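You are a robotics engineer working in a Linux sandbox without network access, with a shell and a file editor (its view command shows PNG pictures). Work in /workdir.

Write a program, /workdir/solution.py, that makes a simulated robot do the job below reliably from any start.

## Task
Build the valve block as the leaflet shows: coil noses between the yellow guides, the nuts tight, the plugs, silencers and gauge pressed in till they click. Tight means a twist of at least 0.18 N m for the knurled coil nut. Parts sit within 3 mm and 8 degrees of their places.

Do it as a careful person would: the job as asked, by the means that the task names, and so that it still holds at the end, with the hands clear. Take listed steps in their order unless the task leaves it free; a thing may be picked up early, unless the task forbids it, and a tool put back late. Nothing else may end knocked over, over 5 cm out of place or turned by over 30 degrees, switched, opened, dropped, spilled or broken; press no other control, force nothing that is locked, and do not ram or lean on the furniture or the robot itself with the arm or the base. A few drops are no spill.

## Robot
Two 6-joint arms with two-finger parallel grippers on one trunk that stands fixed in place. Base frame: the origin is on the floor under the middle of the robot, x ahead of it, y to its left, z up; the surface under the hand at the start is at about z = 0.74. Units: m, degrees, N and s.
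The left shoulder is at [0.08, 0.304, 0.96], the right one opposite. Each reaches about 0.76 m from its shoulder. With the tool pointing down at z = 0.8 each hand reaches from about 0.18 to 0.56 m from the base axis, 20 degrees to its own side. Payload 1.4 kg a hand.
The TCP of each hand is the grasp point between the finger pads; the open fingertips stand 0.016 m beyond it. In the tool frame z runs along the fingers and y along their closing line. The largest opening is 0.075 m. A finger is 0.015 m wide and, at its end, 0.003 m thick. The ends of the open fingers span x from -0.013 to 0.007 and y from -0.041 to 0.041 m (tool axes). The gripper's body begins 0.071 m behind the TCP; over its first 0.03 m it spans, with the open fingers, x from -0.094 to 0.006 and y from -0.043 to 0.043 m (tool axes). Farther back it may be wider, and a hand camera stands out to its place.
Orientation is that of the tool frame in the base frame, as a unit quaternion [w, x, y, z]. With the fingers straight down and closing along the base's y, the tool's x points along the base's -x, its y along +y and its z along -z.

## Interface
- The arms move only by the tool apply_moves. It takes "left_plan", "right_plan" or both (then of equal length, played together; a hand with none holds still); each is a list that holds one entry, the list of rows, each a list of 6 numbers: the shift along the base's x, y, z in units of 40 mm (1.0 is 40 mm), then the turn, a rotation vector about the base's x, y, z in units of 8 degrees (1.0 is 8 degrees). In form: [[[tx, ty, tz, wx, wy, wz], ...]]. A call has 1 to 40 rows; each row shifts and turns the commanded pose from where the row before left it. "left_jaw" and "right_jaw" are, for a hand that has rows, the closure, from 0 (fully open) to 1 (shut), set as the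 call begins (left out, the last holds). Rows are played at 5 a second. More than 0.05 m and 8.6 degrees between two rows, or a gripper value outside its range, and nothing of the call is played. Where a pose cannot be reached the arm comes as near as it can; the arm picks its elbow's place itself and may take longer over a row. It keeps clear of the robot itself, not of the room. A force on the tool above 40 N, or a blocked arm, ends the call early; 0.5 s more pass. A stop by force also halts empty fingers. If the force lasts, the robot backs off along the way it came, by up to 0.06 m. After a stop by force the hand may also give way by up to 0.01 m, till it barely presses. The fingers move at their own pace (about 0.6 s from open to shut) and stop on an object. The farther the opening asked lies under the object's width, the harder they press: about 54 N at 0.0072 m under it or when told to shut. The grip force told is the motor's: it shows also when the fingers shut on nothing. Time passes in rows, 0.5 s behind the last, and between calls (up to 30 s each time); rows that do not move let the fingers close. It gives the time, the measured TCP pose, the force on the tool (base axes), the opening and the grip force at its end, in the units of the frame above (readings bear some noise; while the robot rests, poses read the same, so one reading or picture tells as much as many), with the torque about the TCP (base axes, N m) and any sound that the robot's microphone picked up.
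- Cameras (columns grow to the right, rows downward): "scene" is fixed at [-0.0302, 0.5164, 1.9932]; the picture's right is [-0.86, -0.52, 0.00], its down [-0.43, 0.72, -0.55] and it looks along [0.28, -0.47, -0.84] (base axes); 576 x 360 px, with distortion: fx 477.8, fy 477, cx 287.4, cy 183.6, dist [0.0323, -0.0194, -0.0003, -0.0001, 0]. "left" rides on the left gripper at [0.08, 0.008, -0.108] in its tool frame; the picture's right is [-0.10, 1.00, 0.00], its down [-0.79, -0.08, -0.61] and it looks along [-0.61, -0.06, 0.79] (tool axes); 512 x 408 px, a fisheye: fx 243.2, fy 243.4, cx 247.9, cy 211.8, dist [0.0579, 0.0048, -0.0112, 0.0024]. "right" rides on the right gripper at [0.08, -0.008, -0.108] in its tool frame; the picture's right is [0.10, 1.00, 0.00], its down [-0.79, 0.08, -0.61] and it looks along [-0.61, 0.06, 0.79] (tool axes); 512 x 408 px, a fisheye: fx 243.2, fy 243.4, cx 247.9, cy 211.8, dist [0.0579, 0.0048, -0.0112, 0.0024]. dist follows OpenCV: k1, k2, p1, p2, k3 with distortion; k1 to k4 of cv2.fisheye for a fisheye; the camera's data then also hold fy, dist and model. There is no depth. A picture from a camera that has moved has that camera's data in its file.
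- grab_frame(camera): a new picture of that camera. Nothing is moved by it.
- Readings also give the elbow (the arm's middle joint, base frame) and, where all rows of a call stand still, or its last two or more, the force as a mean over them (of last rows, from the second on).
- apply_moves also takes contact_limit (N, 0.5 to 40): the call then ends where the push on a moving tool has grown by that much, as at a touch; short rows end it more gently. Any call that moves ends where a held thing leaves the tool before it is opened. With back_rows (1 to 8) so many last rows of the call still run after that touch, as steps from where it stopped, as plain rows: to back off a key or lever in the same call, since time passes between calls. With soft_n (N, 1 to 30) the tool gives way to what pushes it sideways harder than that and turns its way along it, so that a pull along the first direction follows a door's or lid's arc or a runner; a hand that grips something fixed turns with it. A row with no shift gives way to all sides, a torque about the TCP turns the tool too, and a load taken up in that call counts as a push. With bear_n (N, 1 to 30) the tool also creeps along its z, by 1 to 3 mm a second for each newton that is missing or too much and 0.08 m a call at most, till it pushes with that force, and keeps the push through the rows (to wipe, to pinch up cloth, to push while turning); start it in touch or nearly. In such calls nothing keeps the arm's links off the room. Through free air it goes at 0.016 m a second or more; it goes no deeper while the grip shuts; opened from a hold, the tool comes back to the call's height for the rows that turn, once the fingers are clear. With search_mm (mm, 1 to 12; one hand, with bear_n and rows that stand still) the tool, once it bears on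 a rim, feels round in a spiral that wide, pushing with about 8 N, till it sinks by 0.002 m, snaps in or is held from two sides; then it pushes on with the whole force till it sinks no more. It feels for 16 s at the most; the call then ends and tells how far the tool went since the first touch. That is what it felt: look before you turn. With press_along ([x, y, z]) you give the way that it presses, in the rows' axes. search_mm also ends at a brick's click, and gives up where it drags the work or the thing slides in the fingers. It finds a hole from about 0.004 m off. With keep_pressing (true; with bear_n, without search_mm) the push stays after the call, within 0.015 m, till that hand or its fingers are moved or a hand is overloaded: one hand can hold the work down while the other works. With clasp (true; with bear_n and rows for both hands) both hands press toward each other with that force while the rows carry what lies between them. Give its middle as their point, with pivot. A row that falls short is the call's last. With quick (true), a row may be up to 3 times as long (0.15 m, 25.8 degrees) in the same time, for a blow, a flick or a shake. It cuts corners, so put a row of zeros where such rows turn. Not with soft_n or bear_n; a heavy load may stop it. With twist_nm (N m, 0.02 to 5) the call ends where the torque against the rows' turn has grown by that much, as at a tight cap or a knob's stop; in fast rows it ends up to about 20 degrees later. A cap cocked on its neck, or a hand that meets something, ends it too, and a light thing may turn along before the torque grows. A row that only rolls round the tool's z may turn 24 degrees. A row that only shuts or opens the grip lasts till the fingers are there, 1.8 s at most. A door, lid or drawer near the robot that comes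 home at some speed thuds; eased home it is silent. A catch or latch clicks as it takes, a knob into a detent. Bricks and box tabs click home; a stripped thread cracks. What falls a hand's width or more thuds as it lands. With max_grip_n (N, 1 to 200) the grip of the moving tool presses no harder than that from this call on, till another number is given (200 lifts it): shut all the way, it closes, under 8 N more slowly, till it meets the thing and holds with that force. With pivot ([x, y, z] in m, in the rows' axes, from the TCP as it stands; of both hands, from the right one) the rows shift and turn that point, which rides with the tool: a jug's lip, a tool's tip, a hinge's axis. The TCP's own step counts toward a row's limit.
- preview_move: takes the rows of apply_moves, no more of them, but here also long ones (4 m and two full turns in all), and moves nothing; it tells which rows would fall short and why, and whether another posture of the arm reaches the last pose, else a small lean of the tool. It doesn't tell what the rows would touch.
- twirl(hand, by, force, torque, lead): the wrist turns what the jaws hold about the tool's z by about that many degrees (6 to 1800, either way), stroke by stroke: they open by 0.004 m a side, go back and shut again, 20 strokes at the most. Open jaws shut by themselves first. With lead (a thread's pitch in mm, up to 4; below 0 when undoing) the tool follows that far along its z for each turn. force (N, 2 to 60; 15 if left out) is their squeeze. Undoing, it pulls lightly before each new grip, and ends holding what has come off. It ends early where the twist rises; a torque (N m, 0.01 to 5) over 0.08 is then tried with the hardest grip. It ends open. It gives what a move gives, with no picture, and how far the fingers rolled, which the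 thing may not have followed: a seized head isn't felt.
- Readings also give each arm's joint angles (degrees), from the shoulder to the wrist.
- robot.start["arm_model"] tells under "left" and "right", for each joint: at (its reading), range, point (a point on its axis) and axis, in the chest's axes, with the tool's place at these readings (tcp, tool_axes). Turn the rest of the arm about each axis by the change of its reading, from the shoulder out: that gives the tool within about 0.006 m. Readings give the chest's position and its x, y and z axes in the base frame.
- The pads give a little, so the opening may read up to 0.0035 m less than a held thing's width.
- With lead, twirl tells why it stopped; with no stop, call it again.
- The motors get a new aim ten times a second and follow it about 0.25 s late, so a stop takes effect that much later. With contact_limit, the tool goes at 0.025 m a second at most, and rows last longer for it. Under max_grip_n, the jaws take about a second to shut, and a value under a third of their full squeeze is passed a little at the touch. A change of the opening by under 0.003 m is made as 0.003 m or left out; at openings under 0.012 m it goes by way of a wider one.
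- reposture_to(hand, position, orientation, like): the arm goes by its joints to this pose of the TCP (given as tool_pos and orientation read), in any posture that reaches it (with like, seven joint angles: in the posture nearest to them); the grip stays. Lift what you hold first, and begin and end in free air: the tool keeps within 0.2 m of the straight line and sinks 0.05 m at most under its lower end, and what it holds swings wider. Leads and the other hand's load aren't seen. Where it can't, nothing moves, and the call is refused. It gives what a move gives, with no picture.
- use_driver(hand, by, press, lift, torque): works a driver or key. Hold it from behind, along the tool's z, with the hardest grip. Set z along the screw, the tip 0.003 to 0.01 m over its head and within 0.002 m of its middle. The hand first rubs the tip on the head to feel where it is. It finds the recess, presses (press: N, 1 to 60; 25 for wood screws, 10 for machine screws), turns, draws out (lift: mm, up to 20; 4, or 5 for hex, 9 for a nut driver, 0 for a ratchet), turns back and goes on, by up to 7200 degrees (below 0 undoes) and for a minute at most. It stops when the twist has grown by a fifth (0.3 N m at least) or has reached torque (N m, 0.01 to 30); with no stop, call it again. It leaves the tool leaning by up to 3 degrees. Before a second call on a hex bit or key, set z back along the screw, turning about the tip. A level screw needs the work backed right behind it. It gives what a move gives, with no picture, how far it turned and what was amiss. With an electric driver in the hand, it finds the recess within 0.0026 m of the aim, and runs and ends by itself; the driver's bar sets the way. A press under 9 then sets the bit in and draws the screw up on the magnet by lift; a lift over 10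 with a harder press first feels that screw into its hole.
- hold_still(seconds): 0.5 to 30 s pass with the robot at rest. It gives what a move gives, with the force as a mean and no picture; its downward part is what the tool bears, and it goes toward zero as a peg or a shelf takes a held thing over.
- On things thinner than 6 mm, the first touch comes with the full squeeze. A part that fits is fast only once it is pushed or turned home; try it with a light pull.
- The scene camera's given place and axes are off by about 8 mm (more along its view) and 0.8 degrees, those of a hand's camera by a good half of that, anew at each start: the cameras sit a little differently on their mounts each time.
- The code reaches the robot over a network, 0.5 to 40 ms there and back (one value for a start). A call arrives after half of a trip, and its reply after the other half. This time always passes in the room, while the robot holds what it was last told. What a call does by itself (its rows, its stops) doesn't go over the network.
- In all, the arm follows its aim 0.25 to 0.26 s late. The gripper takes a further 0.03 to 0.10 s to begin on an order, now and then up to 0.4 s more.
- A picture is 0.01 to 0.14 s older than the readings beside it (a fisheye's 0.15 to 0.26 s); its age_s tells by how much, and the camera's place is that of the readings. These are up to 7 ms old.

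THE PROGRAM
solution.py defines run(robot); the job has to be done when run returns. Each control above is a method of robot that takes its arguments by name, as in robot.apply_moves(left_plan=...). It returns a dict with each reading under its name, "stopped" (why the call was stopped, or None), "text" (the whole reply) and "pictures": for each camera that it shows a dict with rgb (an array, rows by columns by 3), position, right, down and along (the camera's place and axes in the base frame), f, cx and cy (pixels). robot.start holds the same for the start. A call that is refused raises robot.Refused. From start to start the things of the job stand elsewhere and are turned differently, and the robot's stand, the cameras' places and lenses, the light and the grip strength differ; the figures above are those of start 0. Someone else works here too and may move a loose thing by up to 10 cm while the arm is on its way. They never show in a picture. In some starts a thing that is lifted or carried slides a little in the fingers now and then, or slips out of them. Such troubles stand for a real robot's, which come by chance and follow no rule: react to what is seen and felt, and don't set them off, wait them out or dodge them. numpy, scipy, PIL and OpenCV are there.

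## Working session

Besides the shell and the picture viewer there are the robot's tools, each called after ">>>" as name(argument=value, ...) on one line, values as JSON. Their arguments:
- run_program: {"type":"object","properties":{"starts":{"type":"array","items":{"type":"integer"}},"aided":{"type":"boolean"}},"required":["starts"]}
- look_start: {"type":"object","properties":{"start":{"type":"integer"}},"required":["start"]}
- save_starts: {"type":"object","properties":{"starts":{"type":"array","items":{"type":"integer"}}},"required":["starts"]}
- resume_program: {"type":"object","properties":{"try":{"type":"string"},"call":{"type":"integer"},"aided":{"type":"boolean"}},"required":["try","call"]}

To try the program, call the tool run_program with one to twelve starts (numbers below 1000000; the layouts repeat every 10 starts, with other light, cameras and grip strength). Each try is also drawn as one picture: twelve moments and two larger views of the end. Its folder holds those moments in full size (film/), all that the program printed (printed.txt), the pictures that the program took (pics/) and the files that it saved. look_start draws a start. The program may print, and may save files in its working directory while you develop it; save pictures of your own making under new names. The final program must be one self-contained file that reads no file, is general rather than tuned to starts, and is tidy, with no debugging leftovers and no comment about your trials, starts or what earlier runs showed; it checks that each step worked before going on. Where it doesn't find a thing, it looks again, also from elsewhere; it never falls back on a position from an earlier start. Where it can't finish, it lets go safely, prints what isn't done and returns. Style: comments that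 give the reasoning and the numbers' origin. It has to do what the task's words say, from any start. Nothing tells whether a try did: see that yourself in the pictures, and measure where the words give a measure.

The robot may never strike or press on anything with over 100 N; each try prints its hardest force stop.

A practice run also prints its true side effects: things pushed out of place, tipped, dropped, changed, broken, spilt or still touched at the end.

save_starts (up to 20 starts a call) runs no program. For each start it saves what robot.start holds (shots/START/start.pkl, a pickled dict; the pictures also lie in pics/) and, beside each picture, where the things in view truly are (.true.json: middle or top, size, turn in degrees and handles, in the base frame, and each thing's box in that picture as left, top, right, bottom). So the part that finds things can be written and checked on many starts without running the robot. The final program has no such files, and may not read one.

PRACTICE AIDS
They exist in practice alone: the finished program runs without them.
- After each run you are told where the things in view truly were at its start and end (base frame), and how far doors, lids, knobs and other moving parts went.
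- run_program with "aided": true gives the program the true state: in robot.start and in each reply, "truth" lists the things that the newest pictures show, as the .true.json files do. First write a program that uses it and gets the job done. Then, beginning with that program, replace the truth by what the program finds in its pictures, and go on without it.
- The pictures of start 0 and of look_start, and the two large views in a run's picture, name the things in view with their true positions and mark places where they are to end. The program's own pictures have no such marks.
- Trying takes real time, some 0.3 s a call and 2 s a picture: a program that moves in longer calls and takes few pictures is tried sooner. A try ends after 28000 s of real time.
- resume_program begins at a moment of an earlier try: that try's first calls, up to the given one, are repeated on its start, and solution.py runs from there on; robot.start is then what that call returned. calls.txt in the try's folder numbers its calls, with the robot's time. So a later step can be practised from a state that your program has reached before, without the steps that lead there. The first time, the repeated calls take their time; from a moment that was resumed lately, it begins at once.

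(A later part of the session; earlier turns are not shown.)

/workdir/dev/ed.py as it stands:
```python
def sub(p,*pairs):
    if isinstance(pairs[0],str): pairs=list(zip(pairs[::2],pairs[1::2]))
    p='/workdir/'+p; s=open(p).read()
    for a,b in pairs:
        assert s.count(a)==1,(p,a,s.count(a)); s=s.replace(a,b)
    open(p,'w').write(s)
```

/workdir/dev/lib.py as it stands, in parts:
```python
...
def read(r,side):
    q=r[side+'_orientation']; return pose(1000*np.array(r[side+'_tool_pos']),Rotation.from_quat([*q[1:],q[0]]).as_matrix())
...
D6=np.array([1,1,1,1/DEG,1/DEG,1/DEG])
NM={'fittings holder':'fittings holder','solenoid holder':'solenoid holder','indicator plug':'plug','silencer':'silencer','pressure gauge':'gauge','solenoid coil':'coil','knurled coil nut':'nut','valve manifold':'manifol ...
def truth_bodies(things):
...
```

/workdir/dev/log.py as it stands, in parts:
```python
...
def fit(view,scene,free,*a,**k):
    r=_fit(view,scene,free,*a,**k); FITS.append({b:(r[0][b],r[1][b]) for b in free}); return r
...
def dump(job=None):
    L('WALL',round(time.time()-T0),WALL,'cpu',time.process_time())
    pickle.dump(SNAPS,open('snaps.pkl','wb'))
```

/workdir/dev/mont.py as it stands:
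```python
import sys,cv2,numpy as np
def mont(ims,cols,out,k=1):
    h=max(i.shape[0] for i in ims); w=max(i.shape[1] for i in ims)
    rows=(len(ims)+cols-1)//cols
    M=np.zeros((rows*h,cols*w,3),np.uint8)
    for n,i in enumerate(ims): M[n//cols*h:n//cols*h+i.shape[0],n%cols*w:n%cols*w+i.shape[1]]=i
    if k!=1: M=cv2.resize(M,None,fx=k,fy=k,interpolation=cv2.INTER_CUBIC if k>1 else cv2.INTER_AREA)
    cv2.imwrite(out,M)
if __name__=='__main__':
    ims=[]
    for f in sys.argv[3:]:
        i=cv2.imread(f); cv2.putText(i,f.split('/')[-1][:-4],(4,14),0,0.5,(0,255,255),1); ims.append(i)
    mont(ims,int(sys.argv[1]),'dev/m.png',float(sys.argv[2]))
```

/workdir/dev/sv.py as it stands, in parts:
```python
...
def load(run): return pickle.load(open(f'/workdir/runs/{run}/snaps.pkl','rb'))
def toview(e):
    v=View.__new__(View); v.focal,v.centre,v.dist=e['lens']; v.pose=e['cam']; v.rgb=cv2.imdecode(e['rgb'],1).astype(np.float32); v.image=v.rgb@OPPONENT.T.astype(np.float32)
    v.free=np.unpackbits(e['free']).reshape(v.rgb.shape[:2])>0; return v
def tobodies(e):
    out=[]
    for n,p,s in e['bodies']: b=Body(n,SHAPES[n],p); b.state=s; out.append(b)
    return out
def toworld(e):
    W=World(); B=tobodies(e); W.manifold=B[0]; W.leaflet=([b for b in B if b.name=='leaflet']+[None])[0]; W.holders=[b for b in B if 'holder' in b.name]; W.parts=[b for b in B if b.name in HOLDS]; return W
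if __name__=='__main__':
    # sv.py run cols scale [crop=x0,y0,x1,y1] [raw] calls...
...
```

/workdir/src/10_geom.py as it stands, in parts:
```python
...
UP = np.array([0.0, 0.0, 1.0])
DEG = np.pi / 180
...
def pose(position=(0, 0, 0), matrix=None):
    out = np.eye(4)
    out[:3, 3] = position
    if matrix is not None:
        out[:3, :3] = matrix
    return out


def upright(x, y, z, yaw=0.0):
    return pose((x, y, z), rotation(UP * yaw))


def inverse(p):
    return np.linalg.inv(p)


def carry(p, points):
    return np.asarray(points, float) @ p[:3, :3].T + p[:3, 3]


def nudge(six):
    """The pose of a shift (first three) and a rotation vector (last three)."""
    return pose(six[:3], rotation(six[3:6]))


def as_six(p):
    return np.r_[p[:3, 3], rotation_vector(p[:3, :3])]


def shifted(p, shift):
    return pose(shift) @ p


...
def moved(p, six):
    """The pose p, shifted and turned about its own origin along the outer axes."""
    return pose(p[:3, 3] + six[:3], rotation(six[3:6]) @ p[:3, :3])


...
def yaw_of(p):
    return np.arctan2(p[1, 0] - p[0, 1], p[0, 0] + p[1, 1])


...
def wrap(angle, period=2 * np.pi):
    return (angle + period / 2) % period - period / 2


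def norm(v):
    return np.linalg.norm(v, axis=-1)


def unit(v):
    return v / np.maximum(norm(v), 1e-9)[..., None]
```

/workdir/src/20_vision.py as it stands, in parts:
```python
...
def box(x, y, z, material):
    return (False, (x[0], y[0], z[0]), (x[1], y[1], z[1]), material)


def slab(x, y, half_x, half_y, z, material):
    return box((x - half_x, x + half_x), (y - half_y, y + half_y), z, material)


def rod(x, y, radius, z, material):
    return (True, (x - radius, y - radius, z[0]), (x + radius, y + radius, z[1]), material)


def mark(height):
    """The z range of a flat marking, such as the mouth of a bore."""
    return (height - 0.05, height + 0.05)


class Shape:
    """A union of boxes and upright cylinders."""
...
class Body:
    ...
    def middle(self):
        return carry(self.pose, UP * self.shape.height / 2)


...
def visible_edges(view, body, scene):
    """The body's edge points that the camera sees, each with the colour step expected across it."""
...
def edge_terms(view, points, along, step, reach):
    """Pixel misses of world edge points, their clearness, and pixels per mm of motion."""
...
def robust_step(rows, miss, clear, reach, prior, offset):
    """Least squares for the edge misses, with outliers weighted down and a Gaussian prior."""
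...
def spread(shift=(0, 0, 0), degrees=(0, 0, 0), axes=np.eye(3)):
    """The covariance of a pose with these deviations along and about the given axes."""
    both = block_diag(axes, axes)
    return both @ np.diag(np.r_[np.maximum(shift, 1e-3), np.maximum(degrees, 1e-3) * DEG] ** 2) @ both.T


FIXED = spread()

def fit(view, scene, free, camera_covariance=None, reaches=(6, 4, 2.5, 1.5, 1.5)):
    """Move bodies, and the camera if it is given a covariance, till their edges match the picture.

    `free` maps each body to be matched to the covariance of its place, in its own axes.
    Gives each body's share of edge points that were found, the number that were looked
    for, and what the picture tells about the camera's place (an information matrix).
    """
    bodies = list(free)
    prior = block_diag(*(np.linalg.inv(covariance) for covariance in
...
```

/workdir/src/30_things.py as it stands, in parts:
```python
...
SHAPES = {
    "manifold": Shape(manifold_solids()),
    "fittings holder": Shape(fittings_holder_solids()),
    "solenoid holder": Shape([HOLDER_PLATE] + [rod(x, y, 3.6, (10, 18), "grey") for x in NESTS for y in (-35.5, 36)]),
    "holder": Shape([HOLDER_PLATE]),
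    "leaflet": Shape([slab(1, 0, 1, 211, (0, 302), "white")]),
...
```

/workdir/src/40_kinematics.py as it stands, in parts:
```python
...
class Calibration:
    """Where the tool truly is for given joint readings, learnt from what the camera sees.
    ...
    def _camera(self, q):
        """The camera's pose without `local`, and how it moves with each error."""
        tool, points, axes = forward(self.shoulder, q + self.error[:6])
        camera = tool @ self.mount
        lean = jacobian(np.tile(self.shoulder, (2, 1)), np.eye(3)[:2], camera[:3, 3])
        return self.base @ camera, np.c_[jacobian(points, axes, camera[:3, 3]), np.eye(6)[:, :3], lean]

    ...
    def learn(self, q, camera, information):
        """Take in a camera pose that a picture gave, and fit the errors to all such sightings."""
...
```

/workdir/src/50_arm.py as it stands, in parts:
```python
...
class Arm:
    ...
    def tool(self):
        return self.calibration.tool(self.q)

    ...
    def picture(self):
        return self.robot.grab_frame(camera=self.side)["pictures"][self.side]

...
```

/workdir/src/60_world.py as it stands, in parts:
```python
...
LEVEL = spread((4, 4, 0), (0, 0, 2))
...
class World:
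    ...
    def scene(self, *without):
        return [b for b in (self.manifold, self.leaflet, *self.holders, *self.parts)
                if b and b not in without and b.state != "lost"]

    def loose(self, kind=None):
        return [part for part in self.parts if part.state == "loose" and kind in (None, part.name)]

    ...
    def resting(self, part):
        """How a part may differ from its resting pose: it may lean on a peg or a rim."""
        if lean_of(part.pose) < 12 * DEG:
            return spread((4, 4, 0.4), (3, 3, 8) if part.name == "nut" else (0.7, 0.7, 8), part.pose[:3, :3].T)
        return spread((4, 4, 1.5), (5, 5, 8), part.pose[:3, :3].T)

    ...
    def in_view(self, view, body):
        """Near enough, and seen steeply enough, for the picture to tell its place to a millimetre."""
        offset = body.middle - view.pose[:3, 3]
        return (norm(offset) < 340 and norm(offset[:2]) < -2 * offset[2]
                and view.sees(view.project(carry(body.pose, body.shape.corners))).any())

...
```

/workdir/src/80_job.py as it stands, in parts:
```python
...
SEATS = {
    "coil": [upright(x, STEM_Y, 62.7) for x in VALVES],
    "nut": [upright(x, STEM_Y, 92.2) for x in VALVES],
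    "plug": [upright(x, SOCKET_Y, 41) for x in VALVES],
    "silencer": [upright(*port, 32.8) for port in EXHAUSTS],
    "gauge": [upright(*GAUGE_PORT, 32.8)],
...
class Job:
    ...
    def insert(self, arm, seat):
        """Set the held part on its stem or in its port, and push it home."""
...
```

View /workdir/dev/m.png

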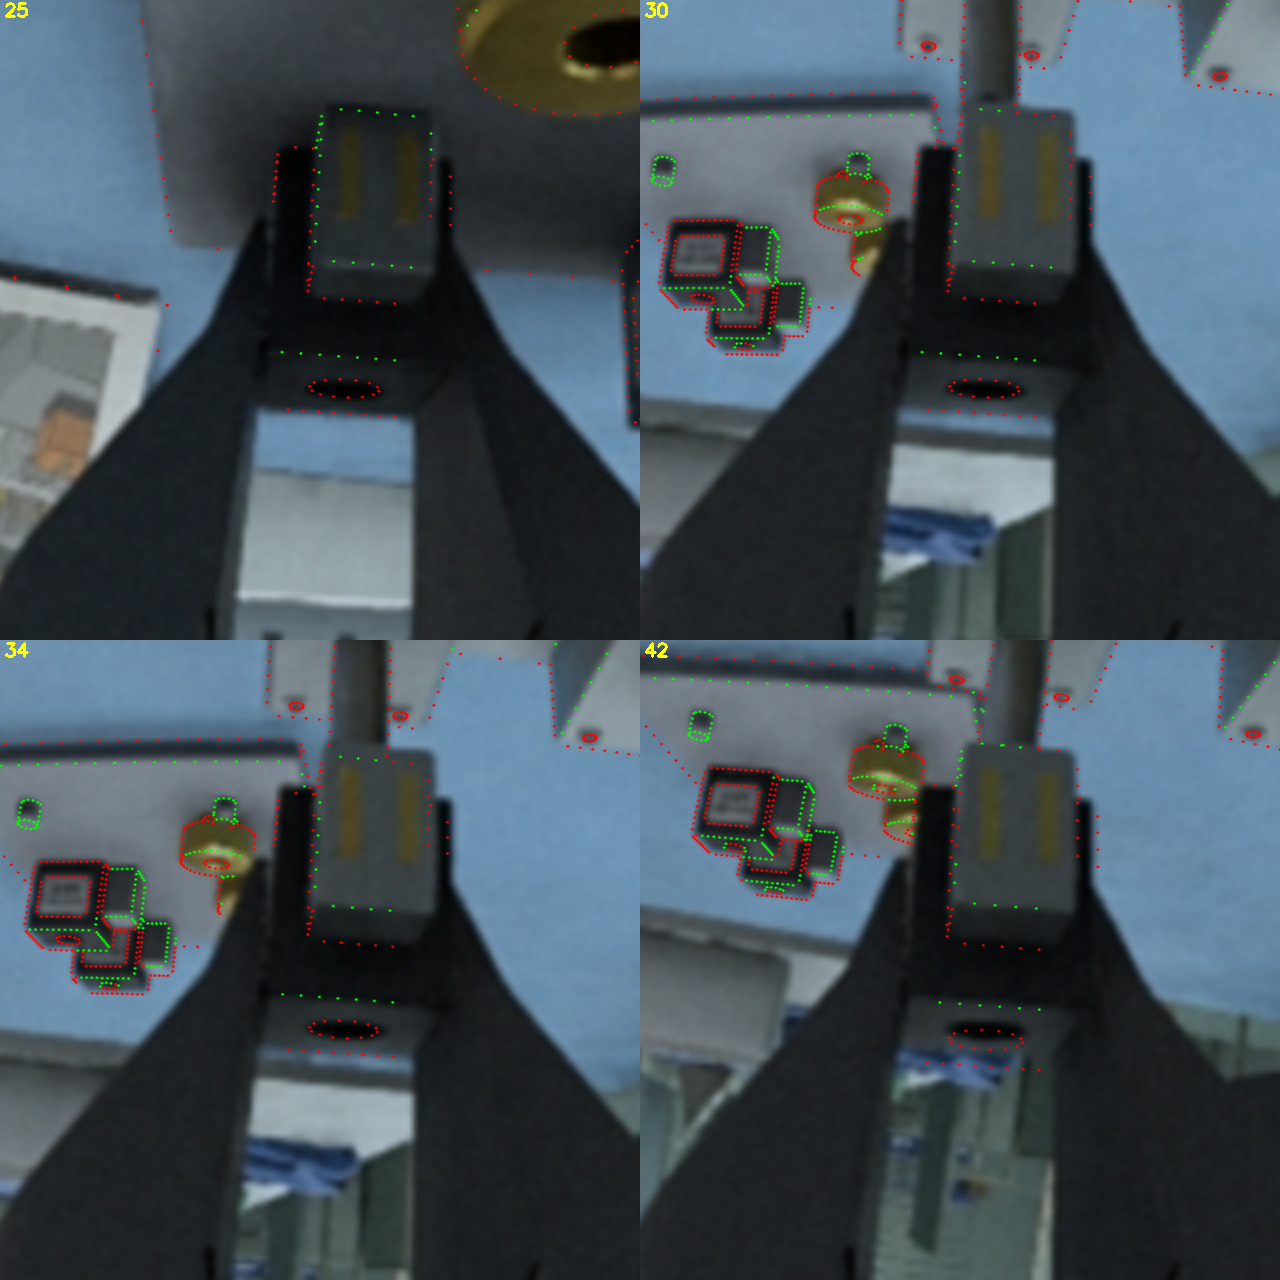

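```bash
cd /workdir && cat dev/lib.py | head -40; cat > dev/picks.py <<'E'
from sv import *
import sys,glob,os
HT=dict(plug=14,silencer=23,gauge=21,coil=15,nut=8)
OFF={k:np.array((0,-6.3*(k=='coil'),h),float) for k,h in HT.items()}
def true_manifold(S):
    for e in S:
        man=[t for t in e['truth'] or [] if t['name']=='valve manifold']
        if man: M=upright(*(np.array(man[0]['centre'][:2])*1e3),740,man[0]['yaw']*DEG); break
    pts={}
    for e in S[::-1]:
        held=any(b[2]=='held' for b in e['bodies'])
        for t in e['truth'] or []:
            k=NM.get(t['name'])
            if k in('nut','plug','silencer','gauge') and not held:
                c=np.array(t['centre'])*1e3
                for i,s in enumerate(SEATS[k]):
                    if norm(carry(inverse(M),c)-s[:3,3]-OFF[k])<4: pts.setdefault((k,i),(s[:2,3],c[:2]))
    A=np.array([p for p,_ in pts.values()]+[(0,0)]); B=np.array([c for _,c in pts.values()]+[M[:2,3]])
    from scipy.optimize import least_squares
    y0=yaw_of(M)
    f=lambda x:np.r_[(carry(upright(x[0],x[1],0,x[2]),np.c_[A,0*A[:,0]])[:,:2]-B).ravel(),wrap(x[2]-y0)/DEG]
    r=least_squares(f,[*M[:2,3],y0]); return upright(r.x[0],r.x[1],740,r.x[2]),np.abs(r.fun).max(),len(pts)
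def picks(run):
    S=load(run); M,res,n=true_manifold(S); out=[]; cur=None
    for i,e in enumerate(S):
        held=[b for b in e['bodies'] if b[2]=='held']
        if not held: cur=None; continue
        if cur is None: cur=dict(run=run,kind=held[0][0],pre=S[i-2:i],closed=e,hover=[],M=M); out.append(cur); continue
        C=M@inverse(e['bodies'][0][1]); p=C@held[0][1]; k=held[0][0]; c=carry(p,OFF[k])
        T=[t for t in e['truth'] or [] if NM.get(t['name'])==k]
        if not T or e['seat'] is None or norm(held[0][1][:3,3]-e['seat'][:3,3])>70: continue
        t=min(T,key=lambda t:norm(np.array(t['centre'])*1e3-c))
        e['tc']=carry(inverse(C),np.array(t['centre'])*1e3); e['tt']=t; e['tyaw']=t['yaw']*DEG-yaw_of(C); cur['hover'].append(e)
    return [p for p in out if p['hover']]
def axes(tool):
    y=tool[:3,1]; f=unit(np.cross(y,UP)); return np.c_[f,y,UP]
if __name__=='__main__':
    P=[]
    for r in sorted(glob.glob('/workdir/runs/01[12]_*')): P+=picks(os.path.basename(r))
    pickle.dump(P,open('/workdir/dev/picks.pkl','wb'))
    for k in HT:
        print(k)
        for p in sorted([p for p in P if p['kind']==k],key=lambda p:p['closed']['tool'][2,2]):
            e=p['hover'][0]; c=carry(e['tool']@p['closed']['grip'],OFF[k]); d=(c-e['tc'])@axes(e['tool'])
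            print(f"{p['run'][2]}{p['run'][-2:]}/{p['closed']['n']} t{np.degrees(np.arccos(-e['tool'][2,2])):.0f} w{e['opening']:.0f} {d.round(1)} l{e['tt']['tilt']} n{len(p['hover'])}".replace('[ ','[').replace('  ',' '),end='; ')
        print()
E
cd dev && OMP_NUM_THREADS=1 python3 picks.py
```

```text
import sys,glob,pickle,time,os
sys.path.insert(0,'/workdir/dev')
for f in sorted(glob.glob('/workdir/src/*.py')): exec(compile(open(f).read(),f,'exec'))
from mont import mont
np.set_printoptions(precision=2,suppress=True,linewidth=200)
def draw(view,bodies,scene=None,k=2,crop=None):
    im=cv2.resize(np.clip(view.rgb,0,255).astype(np.uint8)[:,:,::-1],None,fx=k,fy=k,interpolation=cv2.INTER_CUBIC).copy()
    for b in bodies:
        l,a,st,_=visible_edges(view,b,scene or bodies)
        for p,s in zip(view.project(carry(b.pose,l)),st):
            q=(p+.5)*k-.5; cv2.circle(im,(int(q[0]*16),int(q[1]*16)),12,(0,0,255) if norm(s)>0 else (0,255,0),-1,cv2.LINE_AA,4)
    if crop: im=im[crop[1]*k:crop[3]*k,crop[0]*k:crop[2]*k]
    return im
def snaps(run): return [e for e in pickle.load(open(f'/workdir/runs/{run}/out.pkl','rb')) if e['kind']=='snap']
def read(r,side):
    q=r[side+'_orientation']; return pose(1000*np.array(r[side+'_tool_pos']),Rotation.from_quat([*q[1:],q[0]]).as_matrix())
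SH=dict(left=np.array([60,300,960.]),right=np.array([60,-300,960.]))
D6=np.array([1,1,1,1/DEG,1/DEG,1/DEG])
NM={'fittings holder':'fittings holder','solenoid holder':'solenoid holder','indicator plug':'plug','silencer':'silencer','pressure gauge':'gauge','solenoid coil':'coil','knurled coil nut':'nut','valve manifold':'manifold'}
def truth_bodies(things):
    out=[];seen=set()
    for t in things:
        k=(t['name'],tuple(t['centre']))
        if k in seen or t['name'] not in NM: continue
        seen.add(k); n=NM[t['name']]; p=upright(t['centre'][0]*1e3,t['centre'][1]*1e3,740 if 'holder' in n or n=='manifold' else 750,t['yaw']*DEG)
        if n=='coil': p=p@pose((0,6,0))
        out.append(Body(n,SHAPES[n],p))
    return out
plug
112/496 t0 w15 [1.6 0.2 -0.7] l1 n3; 118/419 t0 w21 [1.3 -0.3 -0.5] l0 n2; 118/394 t0 w15 [0.6 0.4 0.1] l1 n3; 112/446 t0 w21 [0.4 0.4 0.5] l0 n3; 112/472 t0 w21 [1.2 0.1 0.3] l0 n3; 110/461 t0 w15 [0.7 0.5 0.9] l1 n2; 110/414 t4 w21 [1.3 -0.1 0.2] l0 n3; 118/374 t5 w15 [1.2 -0.1 1. ] l1 n2; 110/440 t10 w21 [2.2 -0.3 -0.1] l0 n2; 115/410 t15 w15 [0.9 0.1 0.1] l0 n3; 113/787 t20 w21 [3.7 -0.4 -1.8] l1 n3; 117/640 t26 w21 [2.3 2.3 5.7] l1 n3; 115/380 t30 w15 [3.9 0.1 0.8] l0 n3; 113/752 t35 w21 [1.2 -0.3 -2.3] l1 n2; 117/671 t35 w21 [-0.4 0.  0.6] l1 n3; 113/719 t39 w21 [3.6 -0.1 0.7] l2 n3; 115/360 t40 w15 [5.5 -0.1 4.4] l0 n2; 
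silencer
110/503 t0 w14 [0.5 0. 0.4] l0 n2; 110/482 t1 w14 [-0.2 4.4 2.4] l1 n2; 112/520 t0 w14 [0.3 0.2 -0.7] l1 n2; 112/544 t1 w14 [-0.1 0.6 0.4] l1 n2; 118/463 t5 w14 [-0.1 0.6 0.5] l1 n2; 115/436 t5 w14 [-0.6 -0.3 0.3] l0 n2; 115/457 t6 w14 [-0.4 -0.8 0.6] l1 n2; 118/442 t6 w14 [0.9 -0.3 -0.5] l0 n2; 113/874 t10 w14 [1.1 -0.3 -0.6] l0 n2; 117/696 t24 w15 [0.1 0.9 0.4] l1 n2; 117/725 t25 w15 [0.2 0.1 0.4] l3 n2; 113/808 t35 w14 [0. -0.3 0.3] l0 n2; 113/828 t45 w14 [9.4 -0.2 -1.6] l1 n6; 
gauge
118/484 t10 w39 [0.8 -0.1 -0.1] l1 n3; 112/565 t10 w39 [-0. -0.3 0.4] l1 n2; 110/524 t11 w39 [-1.2 0.3 0.7] l1 n2; 113/898 t19 w38 [-0. -0.7 0.7] l1 n4; 115/492 t44 w38 [0.9 -0.6 -0.9] l1 n2; 115/518 t44 w39 [4.6 -0.3 -0.3] l1 n3; 
coil
210/63 t10 w23 [0.5 -0.4 0.7] l0 n2; 213/86 t9 w23 [-0.  0.2 1.5] l1 n2; 113/121 t9 w23 [0.1 0.3 1.2] l2 n2; 112/55 t10 w23 [1.9 -0.5 -1.8] l1 n2; 113/84 t14 w23 [0.9 -0.3 0.4] l1 n2; 113/38 t18 w23 [1.9 -0.2 -0.5] l2 n3; 217/58 t19 w23 [0.3 0.2 1.3] l1 n2; 213/43 t19 w23 [2.8 -0. -1.4] l2 n3; 118/91 t24 w23 [1.6 0.2 -0.3] l1 n2; 215/46 t28 w23 [3.1 -0.5 -0.7] l3 n2; 117/62 t29 w41 [-1. -0.6 1. ] l2 n2; 117/82 t29 w41 [1.7 -0.6 4.1] l1 n2; 118/67 t29 w23 [1.9 0.7 0.2] l1 n2; 118/28 t30 w23 [12.3 0.7 -9.1] l1 n5; 115/80 t28 w23 [3.4 0.3 -0.9] l2 n3; 112/77 t32 w41 [3.8 -0.9 0.5] l3 n3; 115/59 t33 w23 [2.9 -0.3 -0.3] l2 n2; 210/25 t34 w23 [2.8 -0.6 -0.3] l2 n4; 210/86 t34 w23 [3.5 0. -0.1] l1 n2; 110/26 t34 w23 [2.6 0.1 0.2] l1 n2; 117/31 t40 w41 [5.7 -0.6 6.4] l4 n3; 110/47 t39 w23 [3. 0.4 1.1] l2 n2; 217/32 t39 w41 [5. -0.3 -0.2] l2 n3; 215/25 t39 w23 [2.7 -0.1 -0.1] l2 n2; 115/25 t39 w23 [6.3 -0.1 0.2] l2 n3; 110/71 t46 w23 [7.6 -0.3 -0.7] l1 n3; 112/25 t45 w23 [3.  0.3 -0.9] l0 n3; 112/105 t44 w41 [2.4 -0.6 0.6] l2 n2; 
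nut
118/110 t0 w25 [0.3 0.4 -0.1] l0 n2; 117/368 t1 w24 [-0.3 0.5 -0.7] l0 n2; 113/492 t0 w24 [0.9 -0.4 -1.5] l1 n2; 217/318 t0 w25 [0.3 0.9 -1.2] l1 n3; 213/312 t1 w24 [0.5 0.2 1.7] l2 n2; 118/191 t1 w24 [0.3 -0.4 -0.1] l3 n2; 113/580 t2 w24 [0. 0.1 0.4] l1 n2; 112/351 t0 w25 [2.9 0.3 -4.8] l4 n2; 113/142 t4 w25 [0.2 0.5 0.6] l2 n2; 118/296 t1 w24 [-0.4 -0.1 -0.1] l3 n2; 113/444 t2 w25 [0.1 -0.3 0.8] l6 n6; 110/236 t9 w24 [-0.5 0.5 0.7] l0 n2; 213/107 t4 w25 [0.3 -0.7 -0.3] l5 n2; 110/102 t10 w25 [0.7 0.3 -0.8] l0 n2; 210/106 t10 w25 [0.9 -0.1 -0.1] l7 n3; 210/279 t9 w24 [0.4 0.5 -0.2] l4 n2; 112/134 t14 w25 [0. -0. -0.1] l1 n2; 110/320 t25 w25 [2.  0.5 -0.8] l2 n3; 117/188 t25 w25 [3.6 -1. -2. ] l1 n3; 115/260 t24 w25 [-0.1 0.1 -0.3] l2 n2; 112/245 t30 w25 [4.4 0.3 -1.4] l1 n3; 115/188 t29 w24 [-1. -0.2 0.3] l2 n2; 215/334 t30 w25 [0.6 0.3 -0.8] l1 n2; 117/102 t34 w24 [-1.8 -1.2 0. ] l2 n2; 217/79 t34 w24 [0. -0.1 -0.7] l2 n2; 115/111 t40 w24 [4.3 -0.8 -0.5] l1 n3; 215/70 t40 w24 [5.1 -0.7 -0.7] l2 n4; 
```

```bash
cd /workdir/dev && cat > dims.py <<'E'
from picks import *
P=pickle.load(open('picks.pkl','rb'))
def coil(v): return [box((-v[0],v[0]),(v[1],v[2]),(v[10],v[3]),"black"),box((-v[4],v[4]),(v[5],v[1]),(v[6],v[7]),"grey"),rod(0,0,v[8],mark(v[3]),"hole")]+[box(mark(s*v[0]),(-v[9],v[9]),(v[11],v[12]),"label") for s in(-1,1)]
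def nut(v): return [rod(0,0,v[0],(v[1],v[2]),"yellow"),rod(0,0,v[3],(v[5],v[1]),"yellow"),rod(0,0,v[4],mark(v[2]),"hole")]
def plug(v): return [slab(0,0,v[0],v[1],(v[2],v[3]),"orange"),slab(0,0,v[4],v[5],(v[8],v[2]),"black"),rod(0,0,v[6],mark(v[7]),"lamp")]
def silencer(v): return [rod(0,0,v[0],(v[1],v[2]),"white"),rod(0,0,v[3],(v[4],v[1]),"blue"),rod(0,0,v[5],(v[6],v[4]),"blue")]
def gauge(v): return [rod(0,0,v[0],(v[1],v[2]),"black"),rod(0,0,v[3],mark(v[2]),"white"),rod(0,0,v[4],(v[5],v[1]),"brass")]
V0=dict(coil=[12,-15.2,14.8,29.5,6.9,-27.7,1,21.8,4.95,10.5,0,6.9,24],nut=[12.8,5.2,16.3,6.1,4.3,0],plug=[10.5,7.7,8,26.8,7.2,4.2,3,28.4,0],silencer=[7.8,19.4,45,7.9,14.4,3.7,0],gauge=[19.7,24,42.5,18,6,0])
def true_pose(p,e):
    k=p['kind']; R=(e['tool']@p['closed']['grip'])[:3,:3]; return pose(e['tc']-R@OFF[k],R)
if __name__=='__main__':
  for k in sys.argv[1:]:
    make=globals()[k]; v=np.array(V0[k],float); n=len(v); D=[]
    for p in P:
        if p['kind']!=k: continue
        for e in p['hover'][:2]:
            if e['tt']['tilt']>4: continue
            B=tobodies(e); b=[x for x in B if x.state=='held'][0]; b.pose=true_pose(p,e); D.append([toview(e),B,b,np.zeros(6),p['run'],e])
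    for it,reach in enumerate((3,2.5,2,1.5,1.5,1.5)):
        sh=Shape(make(v)); ds=[Shape(make(v+0.1*np.eye(n)[i])) for i in range(n)]
        H=np.eye(n)/1.0**2; g=-H@(v-V0[k]); keep=[]; shares=[]
        for d in D:
            view,B,b,off=d[:4]; b.shape=sh
            local,along,step,solid=visible_edges(view,b,B); R=b.pose[:3,:3]
            miss,clear,gain=edge_terms(view,carry(b.pose,local),along@R.T,step,reach); gl=gain@R
            u=(local-sh.middle[solid])/sh.half[solid]
            Jv=np.stack([((s.middle[solid]+u*s.half[solid]-local)*gl).sum(1)*10 for s in ds],1)
            Jp=np.c_[gl,np.cross(local-OFF[k],gl)]
            prior=np.diag(np.r_[[0.45]*3,[1.5*DEG]*3]**-2.)
            ch,_=robust_step(Jp,miss,clear,reach,prior,off)
            w=clear/(1+((miss-Jp@ch)/(0.5*reach))**2)**2*4
            A=Jp.T@(Jp*w[:,None])+prior; Bm=Jp.T@(Jv*w[:,None]); a=Jp.T@(w*miss)-prior@off
            H+=Jv.T@(Jv*w[:,None])-Bm.T@np.linalg.solve(A,Bm); g+=Jv.T@(w*miss)-Bm.T@np.linalg.solve(A,a); keep.append((A,Bm,a))
            shares.append(((np.abs(miss)<0.9)&(clear>.15)).mean())
        dv=np.linalg.solve(H,g); v=v+dv
        for d,(A,Bm,a) in zip(D,keep):
            ch=np.linalg.solve(A,a-Bm@dv); d[3]=d[3]+ch; d[2].pose=d[2].pose@pose(OFF[k])@nudge(ch)@pose(-OFF[k])
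    print(k,len(D),'share',np.mean(shares).round(2),'\n old',np.array(V0[k]),'\n new',v,'\n sd ',np.sqrt(np.diag(np.linalg.inv(H))))
    O=np.array([np.r_[(d[2].pose[:3,:3]@d[3][:3])@axes(d[5]['tool']),(d[2].pose[:3,:3]@d[3][3:])@axes(d[5]['tool'])/DEG] for d in D]); print(' off mean',O.mean(0),'sd',O.std(0))
    pickle.dump(v,open(f'dim_{k}.pkl','wb'))
E
(OMP_NUM_THREADS=1 python3 dims.py coil silencer > /tmp/a.txt &  OMP_NUM_THREADS=1 python3 dims.py nut plug gauge > /tmp/b.txt; wait; cat /tmp/a.txt /tmp/b.txt)
```

```text
coil 56 share 0.89 
 old [ 12.   -15.2   14.8   29.5    6.9  -27.7    1.    21.8    4.95  10.5    0.     6.9   24.  ] 
 new [ 11.75 -14.93  14.75  30.48   7.07 -26.77   0.92  22.26   5.41  10.14   1.22   8.42  24.83] 
 sd  [0.02 0.03 0.04 0.06 0.01 0.05 0.08 0.07 0.02 0.03 0.07 0.08 0.08]
 off mean [-0.01 -0.11  0.02  0.16  0.63  0.39] sd [0.21 0.27 0.34 0.39 1.19 0.66]
silencer 26 share 0.68 
 old [ 7.8 19.4 45.   7.9 14.4  3.7  0. ] 
 new [ 7.74 19.67 45.43  7.76 14.66  3.79  1.12] 
 sd  [0.06 0.14 0.15 0.05 0.15 0.04 0.18]
 off mean [ 0.01  0.01  0.02  0.02 -0.12 -0.  ] sd [0.23 0.33 0.16 0.28 0.63 0.01]
nut 47 share 0.79 
 old [12.8  5.2 16.3  6.1  4.3  0. ] 
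 new [12.22  4.77 16.48  8.52  4.27  0.55] 
 sd  [0.03 0.1  0.09 0.08 0.02 0.11]
 off mean [-0.06 -0.09  0.    0.1   0.39 -0.  ] sd [0.28 0.33 0.32 0.31 0.95 0.01]
plug 34 share nan 
 old [10.5  7.7  8.  26.8  7.2  4.2  3.  28.4  0. ] 
 new [10.29  7.45  9.32 28.38  6.96  3.8   3.05 29.83  1.38] 
 sd  [0.05 0.03 0.12 0.12 0.07 0.09 0.02 0.12 0.16]
 off mean [ 0.04 -0.07  0.03 -0.11  0.06  0.22] sd [0.23 0.17 0.25 0.46 0.7  0.34]
gauge 12 share 0.84 
 old [19.7 24.  42.5 18.   6.   0. ] 
 new [18.56 23.23 43.01 18.53  4.82  1.4 ] 
 sd  [0.06 0.16 0.15 0.07 0.05 0.18]
 off mean [ 0.04 -0.07  0.02  0.16  0.34  0.01] sd [0.26 0.27 0.28 0.44 0.46 0.02]/workdir/dev/dims.py:34: RuntimeWarning: Mean of empty slice.
  shares.append(((np.abs(miss)<0.9)&(clear>.15)).mean())
numpy/_core/_methods.py:144: RuntimeWarning: invalid value encountered in scalar divide
  ret = ret.dtype.type(ret / rcount)
```

```bash
cd /workdir/dev && cat > t30.py <<'E'
from dims import *
def ests(k):
    sh=Shape(globals()[k](pickle.load(open(f'dim_{k}.pkl','rb')))); out=[]
    for p in sorted([p for p in P if p['kind']==k],key=lambda p:p['closed']['tool'][2,2]):
        s=f"t{np.degrees(np.arccos(-p['closed']['tool'][2,2])):.0f}"
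        for e in p['hover'][:2]:
            B=tobodies(e); b=[x for x in B if x.state=='held'][0]; b.shape=sh; v=toview(e); T=true_pose(p,e)
            sight=unit(e['tc']-v.pose[:3,3]); y=e['tool'][:3,1]; ax=T[:3,:3].T@np.c_[sight,y,np.cross(sight,y)]
            r=[]
            for d0 in (3,-3):
                b.pose=shifted(T,sight*d0); share,count,_=fit(v,B,{b:spread((6,0.5,2),(0.5,1.5,0.5),ax)},None,(4,3,2,1.5,1.5))
                r.append((carry(b.pose,OFF[k])-e['tc'])@sight)
            s+=f" {r[0]:.1f}/{r[1]:.1f}"; out.append(r)
        print(s,end='; ')
    print('\n',k,'rms',np.sqrt(np.mean(np.square(out))).round(2),'median abs',np.median(np.abs(out)).round(2))
for k in sys.argv[1:]: ests(k)
E
(OMP_NUM_THREADS=1 python3 t30.py coil silencer > /tmp/a.txt &  OMP_NUM_THREADS=1 python3 t30.py nut plug gauge > /tmp/b.txt; wait; cat /tmp/a.txt /tmp/b.txt)
```

```text
t10 0.4/0.2 -0.1/-0.2; t10 0.3/0.1 -0.2/-0.4; t10 -0.4/-0.8 0.2/0.0; t10 0.8/0.6 1.0/0.9; t15 1.3/1.1 1.1/0.9; t20 0.1/-0.1 -0.0/-0.2; t20 0.5/0.2 0.0/-0.2; t20 0.3/0.0 0.4/0.2; t25 -0.2/-0.4 -0.3/-0.5; t30 0.3/0.1 1.0/0.8; t30 -0.1/-0.3 -0.9/-1.1; t30 0.5/0.2 -0.9/-1.0; t30 -0.0/-0.3 -0.0/-0.3; t31 0.6/0.4 -0.4/-0.7; t31 0.6/0.4 0.6/0.4; t35 0.0/-0.0 0.1/0.0; t35 0.1/-0.0 0.3/0.2; t35 -0.4/-0.6 -0.1/-0.4; t36 0.3/0.2 -0.1/-0.2; t36 -0.2/-0.3 0.1/-0.0; t40 -0.7/-0.9 -0.1/-0.3; t40 -0.4/-0.6 0.1/-0.0; t40 0.1/-0.1 0.1/-0.0; t40 -0.3/-0.6 0.1/-0.1; t41 0.1/-0.1 -0.1/-0.3; t45 0.6/0.1 -0.0/-0.5; t45 -0.2/-0.7 1.9/0.4; t46 0.5/0.4 -0.2/-0.3; 
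 coil rms 0.49 median abs 0.28
t0 2.9/-2.5 2.2/-2.9; t0 0.7/-3.5 1.6/-0.9; t0 1.7/-2.3 1.2/-3.0; t0 3.4/-1.7 3.0/0.2; t5 0.7/-2.4 2.6/-1.8; t5 1.5/-1.5 1.5/-1.7; t5 2.8/-2.0 3.1/-0.6; t5 2.7/-1.6 1.9/-1.8; t10 1.9/-5.5 -1.5/-1.9; t25 1.1/-0.4 0.5/-1.0; t25 4.1/2.5 3.5/-0.5; t35 6.1/-0.1 0.5/-3.4; t45 1.5/0.8 1.6/-2.0; 
 silencer rms 2.35 median abs 1.8
t0 -1.5/-4.3 -0.8/-1.5; t1 -0.0/-0.5 1.7/1.2; t1 0.2/-0.5 2.4/1.6; t2 0.4/-0.3 -0.4/-1.0; t2 -1.1/-1.7 -0.3/-0.9; t2 -0.9/-1.3 -2.6/-3.4; t2 0.9/0.2 1.7/0.3; t2 0.4/0.0 1.2/0.4; t3 1.3/0.6 0.2/-0.5; t4 1.0/0.3 3.5/0.3; t5 -1.0/-1.6 0.0/-0.9; t9 0.9/-1.6 -0.7/-3.6; t10 -0.5/-1.0 -1.2/-1.7; t10 -0.3/-3.8 -5.6/-7.5; t11 -5.6/-6.4 -5.2/-6.2; t14 0.7/-3.0 0.8/-5.0; t15 0.7/0.2 0.5/-0.0; t23 -0.7/-1.2 -0.2/-0.8; t23 0.1/-0.5 -0.7/-1.3; t26 2.2/1.7 3.2/0.2; t30 0.4/-0.2 1.7/1.0; t31 0.8/0.3 0.8/0.0; t31 1.4/1.0 1.6/1.1; t33 -1.6/-2.6 0.1/-0.7; t36 0.6/-0.1 1.6/0.8; t41 1.4/0.9 0.4/-0.3; t42 1.1/0.5 -0.6/-1.2; 
 nut rms 2.02 median abs 0.87
t0 1.5/0.0 1.1/0.3; t0 4.6/2.8 1.1/0.2; t0 0.0/-1.2 1.4/0.3; t0 0.8/0.1 1.3/-0.4; t0 0.7/-0.9 0.9/0.1; t0 2.6/1.2 1.4/-0.4; t5 1.0/-0.1 0.9/-0.1; t5 0.2/-1.0 0.4/-1.1; t10 0.2/-1.4 0.9/-0.8; t15 -0.2/-0.9 0.4/-0.7; t20 3.9/-3.4 2.7/-2.5; t26 0.0/-12.2 2.4/1.6; t30 -1.1/-1.8 -0.3/-1.3; t35 3.6/-2.3 3.0/-3.0; t35 -2.5/-3.1 -0.7/-1.3; t40 1.9/-3.7 3.0/-3.0; t40 2.9/1.7 0.6/-7.7; 
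 plug rms 2.5 median abs 1.13
t10 -0.5/-0.7 -0.7/-1.0; t10 0.1/-0.3 -0.3/-0.7; t10 -0.1/-5.8 -0.6/-0.9; t19 0.5/0.4 0.9/0.8; t45 0.8/0.5 0.8/0.6; t45 1.2/1.0 -0.4/-0.5; 
 gauge rms 1.36 median abs 0.65
```

```bash
cd /workdir && python3 - <<'E'
import sys; sys.path.insert(0,'dev')
from ed import sub
s=open('src/20_vision.py').read(); i=s.index('def fit(view, scene')
s=s[:i]+'''def fit(view, scene, free, camera_covariance=None, reaches=(6, 4, 2.5, 1.5, 1.5), earlier=()):
    """Move bodies, and the camera if it is given a covariance, till their edges match the picture.

    `free` maps each body to be matched to the covariance of its place, in its own axes.
    With `earlier` views of the same scene, the covariance is that of all cameras together.
    Gives each body's share of edge points that were found, the number that were looked
    for, and what the picture tells about the camera's place (an information matrix).
    """
    views, bodies = [view, *earlier], list(free)
    prior = block_diag(*(np.linalg.inv(covariance) for covariance in
                         (FIXED if camera_covariance is None else camera_covariance, *free.values())))
    offset = np.zeros(len(prior))
    slot = {thing: slice(6 * k, 6 * k + 6) for k, thing in enumerate(views + bodies)}
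    pairs = list(itertools.product(views, bodies))
    for stage, reach in enumerate(reaches):
        if stage % 2 == 0:
            edges = [visible_edges(seer, body, scene) for seer, body in pairs]
        rows, misses, clears = [], [], []
        for (seer, body), (local, along, step, _) in zip(pairs, edges):
            points, turn = carry(body.pose, local), body.pose[:3, :3]
            miss, clear, gain = edge_terms(seer, points, along @ turn.T, step, reach)
            row = np.zeros((len(miss), len(prior)))
            row[:, slot[seer]] = -np.c_[gain, np.cross(points - seer.pose[:3, 3], gain)]
            row[:, slot[body]] = np.c_[gain @ turn, np.cross(local, gain @ turn)]
            rows.append(row), misses.append(miss), clears.append(clear)
        change, information = robust_step(np.vstack(rows), np.concatenate(misses), np.concatenate(clears),
                                          reach, prior, offset)
        offset += change
        for seer in views:
            seer.pose = moved(seer.pose, change[slot[seer]])
        for body in bodies:
            body.pose = body.pose @ nudge(change[slot[body]])
    count = {body: len(miss) for body, miss in zip(bodies, misses)}
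    share = {body: ((np.abs(miss - row @ change) < 0.9) & (clear > 0.15)).sum() / max(len(miss), 1)
             for body, row, miss, clear in zip(bodies, rows, misses, clears)}
    rest = information[6:, 6:] + prior[6:, 6:]
    return share, count, information[:6, :6] - information[:6, 6:] @ np.linalg.solve(rest, information[6:, :6])
'''
open('src/20_vision.py','w').write(s)
E
cd dev && cat > t31.py <<'E'
from dims import *
import copy
for k in V0:
    v=pickle.load(open(f'dim_{k}.pkl','rb')); so=globals()[k](v); z0=min(s[1][2] for s in so)
    SHAPES[k]=Shape([(r,(l[0],l[1],l[2]-z0),(h[0],h[1],h[2]-z0),m) for r,l,h,m in so]); OFF[k]=OFF[k]-UP*z0
CAL={}
def calib(run,side):
    if (run,side) not in CAL:
        S=[e for e in load(run) if e['side']==side]; c=Calibration(SH[side],S[0]['mount'])
        for e in S:
            near=norm(e['cam'][:2,3]-e['bodies'][0][1][:2,3])<200
            c.learn(e['q'],e['cam'],np.diag(np.r_[[.3 if near else 3]*3,[(.08 if near else .3)*DEG]*3]**-2.))
        CAL[run,side]=c
    return CAL[run,side]
if __name__=='__main__':
  for k in sys.argv[1:]:
    out=[]
    for p in sorted([p for p in P if p['kind']==k],key=lambda p:p['closed']['tool'][2,2]):
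        e1,e2=p['pre']; e3=p['closed']; c=calib(p['run'],e3['side']); h=p['hover'][0]; tilt=np.degrees(np.arccos(-e3['tool'][2,2]))
        def err(grip): return ((carry(h['tool']@grip,OFF[k])-h['tc'])@axes(h['tool']))[[0,2]]
        res=[]
        for mode in('level','tri'):
            W=toworld(e2); part=min(W.parts,key=lambda b:norm(b.position-(e3['tool']@e3['grip'])[:3,3])); v1,v2,v3=map(toview,(e1,e2,e3))
            K1,r1=c._camera(e1['q']); K2,r2=c._camera(e2['q']); K3,_=c._camera(e3['q']); loc=v2.pose@inverse(K2); v1.pose=loc@K1
            if mode=='tri':
                rows=np.vstack([r2,r1]); common=np.vstack([np.eye(6),np.block([[np.eye(3),-np.cross(np.eye(3),v1.pose[:3,3]-v2.pose[:3,3])],[np.zeros((3,3)),np.eye(3)]])])
                cov=common@spread([2]*3,[.3]*3)@common.T+block_diag(*[spread([.15]*3,[.04]*3)]*2)
                free={b:LEVEL for b in W.holders if W.in_view(v2,b)}|{b:W.resting(b) for b in W.loose() if W.in_view(v2,b)}|{part:W.resting(part),W.manifold:FIXED}
                fit(v2,W.scene(),free,cov,(3,2,1.5,1.5),[v1])
            else: fit(v2,W.scene(),{part:W.resting(part)},None,(3,2,1.5))
            v3.pose=v2.pose@inverse(K2)@K3; tool=v3.pose@inverse(c.mount)
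            off=as_six(inverse(tool)@part.pose@inverse(e3['grip']))*(1,0,1,0,1,0); part.pose=tool@nudge(off)@e3['grip']
            sight=unit(part.middle-v3.pose[:3,3]); y=tool[:3,1]; ax=part.pose[:3,:3].T@np.c_[sight,y,np.cross(sight,y)]
            fit(v3,W.scene(),{part:spread((.7,.5,2),(.5,1,.5),ax)},None,(4,3,2,1.5)); res.append(err(inverse(tool)@part.pose))
        out.append([tilt,*res[0],*res[1]]); print(f"{p['run'][2]}{p['run'][-2:]} t{tilt:.0f} {res[0][0]:.1f},{res[0][1]:.1f} {res[1][0]:.1f},{res[1][1]:.1f}",end='; ')
    o=np.array(out); print('\n',k,'hi-tilt med',np.median(o[o[:,0]>18],0),'medabs',np.median(np.abs(o[o[:,0]>18]),0),'lo',np.median(o[o[:,0]<=18],0))
E
(OMP_NUM_THREADS=1 python3 t31.py coil silencer > /tmp/a.txt 2>&1 &  OMP_NUM_THREADS=1 python3 t31.py nut plug gauge > /tmp/b.txt 2>&1; wait; cat /tmp/a.txt /tmp/b.txt)
```

```text
210 t10 0.4,-0.4 0.2,-0.1; 213 t10 0.3,-0.1 0.2,0.0; 113 t10 -0.2,0.4 -0.5,0.7; 112 t10 0.5,-1.4 0.1,-1.0; 113 t15 0.6,-0.4 0.4,-0.1; 113 t20 0.7,-0.6 -0.3,0.1; 217 t20 -0.7,1.0 -0.9,1.3; 213 t20 0.9,-0.9 -0.4,0.1; 118 t25 0.3,-0.2 -0.0,-0.0; 215 t30 0.4,-0.2 0.2,-0.1; 117 t30 0.0,-0.4 -0.1,-0.4; 117 t30 0.4,3.7 0.5,3.6; 118 t30 1.0,-0.1 0.4,0.1; 118 t31 12.9,-9.6 8.6,-6.0; 115 t31 0.6,-0.3 -0.0,-0.0; 112 t35 0.8,0.6 0.6,0.6; 115 t35 0.4,-0.2 0.6,-0.3; 210 t35 0.3,-0.3 -0.2,-0.1; 210 t36 4.2,-0.9 -0.2,0.4; 110 t36 0.6,0.2 0.5,0.2; 117 t40 1.5,6.4 0.2,6.7; 110 t40 1.4,0.9 -0.8,1.3; 217 t40 2.1,-0.4 -0.4,0.1; 215 t40 -0.0,-0.0 -0.4,0.1; 115 t41 1.6,0.5 0.5,0.8; 110 t45 1.3,0.0 0.5,0.1; 112 t45 2.2,-0.1 1.3,0.1; 112 t46 -0.3,0.4 -0.0,0.4; 
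 coil hi-tilt med [35.18  0.71 -0.13 -0.02  0.08] medabs [35.18  0.71  0.44  0.4   0.18] lo [10.33  0.44 -0.38  0.17 -0.11]
110 t0 1.2,-1.2 1.0,-0.9; 110 t0 0.2,1.3 0.2,1.2; 112 t0 0.7,-1.8 0.8,-1.9; 112 t0 0.2,-0.7 0.3,-0.9; 118 t5 0.3,-0.4 0.4,-0.6; 115 t5 0.1,-1.0 0.5,-1.6; 115 t5 0.3,-0.8 0.4,-0.9; 118 t5 1.2,-1.4 1.2,-1.3; 113 t10 1.4,-1.4 1.6,-1.7; 117 t25 0.2,-0.1 0.0,0.1; 117 t25 0.7,-0.4 0.7,-0.3; 113 t35 1.2,-0.6 0.9,-0.4; 113 t45 6.2,-0.9 1.3,0.3; 
 silencer hi-tilt med [30.05  0.96 -0.46  0.76 -0.1 ] medabs [30.05  0.96  0.46  0.76  0.29] lo [ 5.    0.32 -1.03  0.51 -0.94]
118 t0 1.0,-1.3 0.2,0.0; 117 t1 0.8,-2.0 0.2,-1.1; 113 t1 1.2,-1.7 0.1,-0.3; 217 t2 0.6,-1.8 0.2,-1.3; 213 t2 1.1,1.2 -0.2,2.7; 118 t2 0.9,-0.7 -0.8,1.5; 113 t2 0.6,-0.2 0.0,0.5; 112 t2 3.7,-5.0 2.5,-3.6; 113 t3 0.2,-0.2 -0.5,1.2; 118 t4 0.3,-1.4 -0.2,-0.7; 113 t5 0.2,-0.4 -0.5,0.5; 110 t9 -0.0,-0.4 -0.5,0.0; 213 t10 0.4,-1.4 0.2,-1.0; 110 t10 1.2,-2.3 0.9,-1.6; 210 t11 0.7,-0.8 0.3,-0.4; 210 t14 1.2,-2.4 0.1,-0.3; 112 t15 0.4,-0.7 -0.4,1.3; 110 t23 1.4,-0.6 -1.0,0.6; 117 t23 6.9,-4.2 2.8,-2.1; 115 t26 0.5,-0.6 0.3,-0.5; 112 t30 4.2,-1.4 2.6,-0.7; 115 t31 0.2,0.2 -0.5,0.7; 215 t31 0.8,-1.0 0.0,-0.6; 117 t33 -1.5,-0.2 -2.1,0.0; 217 t36 1.6,-1.0 -1.4,0.7; 115 t41 1.2,-0.1 -0.6,0.5; 215 t42 2.4,-0.2 -0.4,0.7; 
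 nut hi-tilt med [30.99  1.3  -0.64 -0.45  0.25] medabs [30.99  1.45  0.64  0.83  0.64] lo [ 2.53  0.68 -1.27  0.1  -0.28]
112 t0 1.6,-2.1 1.5,-1.9; 118 t0 1.1,-1.8 1.1,-1.8; 118 t0 0.7,-1.4 0.6,-1.4; 112 t0 0.3,-0.8 -0.2,-0.2; 112 t0 1.5,-1.5 1.1,-1.1; 110 t0 0.7,-0.4 0.7,-0.4; 110 t5 1.3,-1.4 0.9,-1.0; 118 t5 0.9,-0.1 1.1,-0.3; 110 t10 1.7,-1.2 0.6,0.0; 115 t15 0.9,-1.3 0.9,-1.4; 113 t20 2.5,-2.3 2.7,-2.5; 117 t26 1.3,4.9 -0.4,5.9; 115 t30 3.0,-0.4 2.6,-0.1; 113 t35 0.1,-4.6 -0.8,-2.1; 117 t35 -1.1,0.6 -0.7,0.6; 113 t40 1.3,0.3 3.7,-0.4; 115 t40 5.6,3.6 3.3,4.1; 
 plug hi-tilt med [35.1   1.33  0.34  2.57 -0.15] medabs [35.1   1.33  2.31  2.57  2.12] lo [ 0.35  1.02 -1.33  0.92 -1.01]
118 t10 2.3,-2.5 1.5,-2.1; 112 t10 1.2,-1.7 0.7,-1.5; 110 t10 -0.3,-1.3 0.1,-1.6; 113 t19 1.7,-1.5 1.5,-1.6; 115 t45 2.3,-0.8 1.9,-0.6; 115 t45 1.7,-0.5 1.7,-0.5; 
 gauge hi-tilt med [44.99  1.66 -0.79  1.65 -0.59] medabs [44.99  1.66  0.79  1.65  0.59] lo [ 9.89  1.22 -1.7   0.69 -1.64]
```

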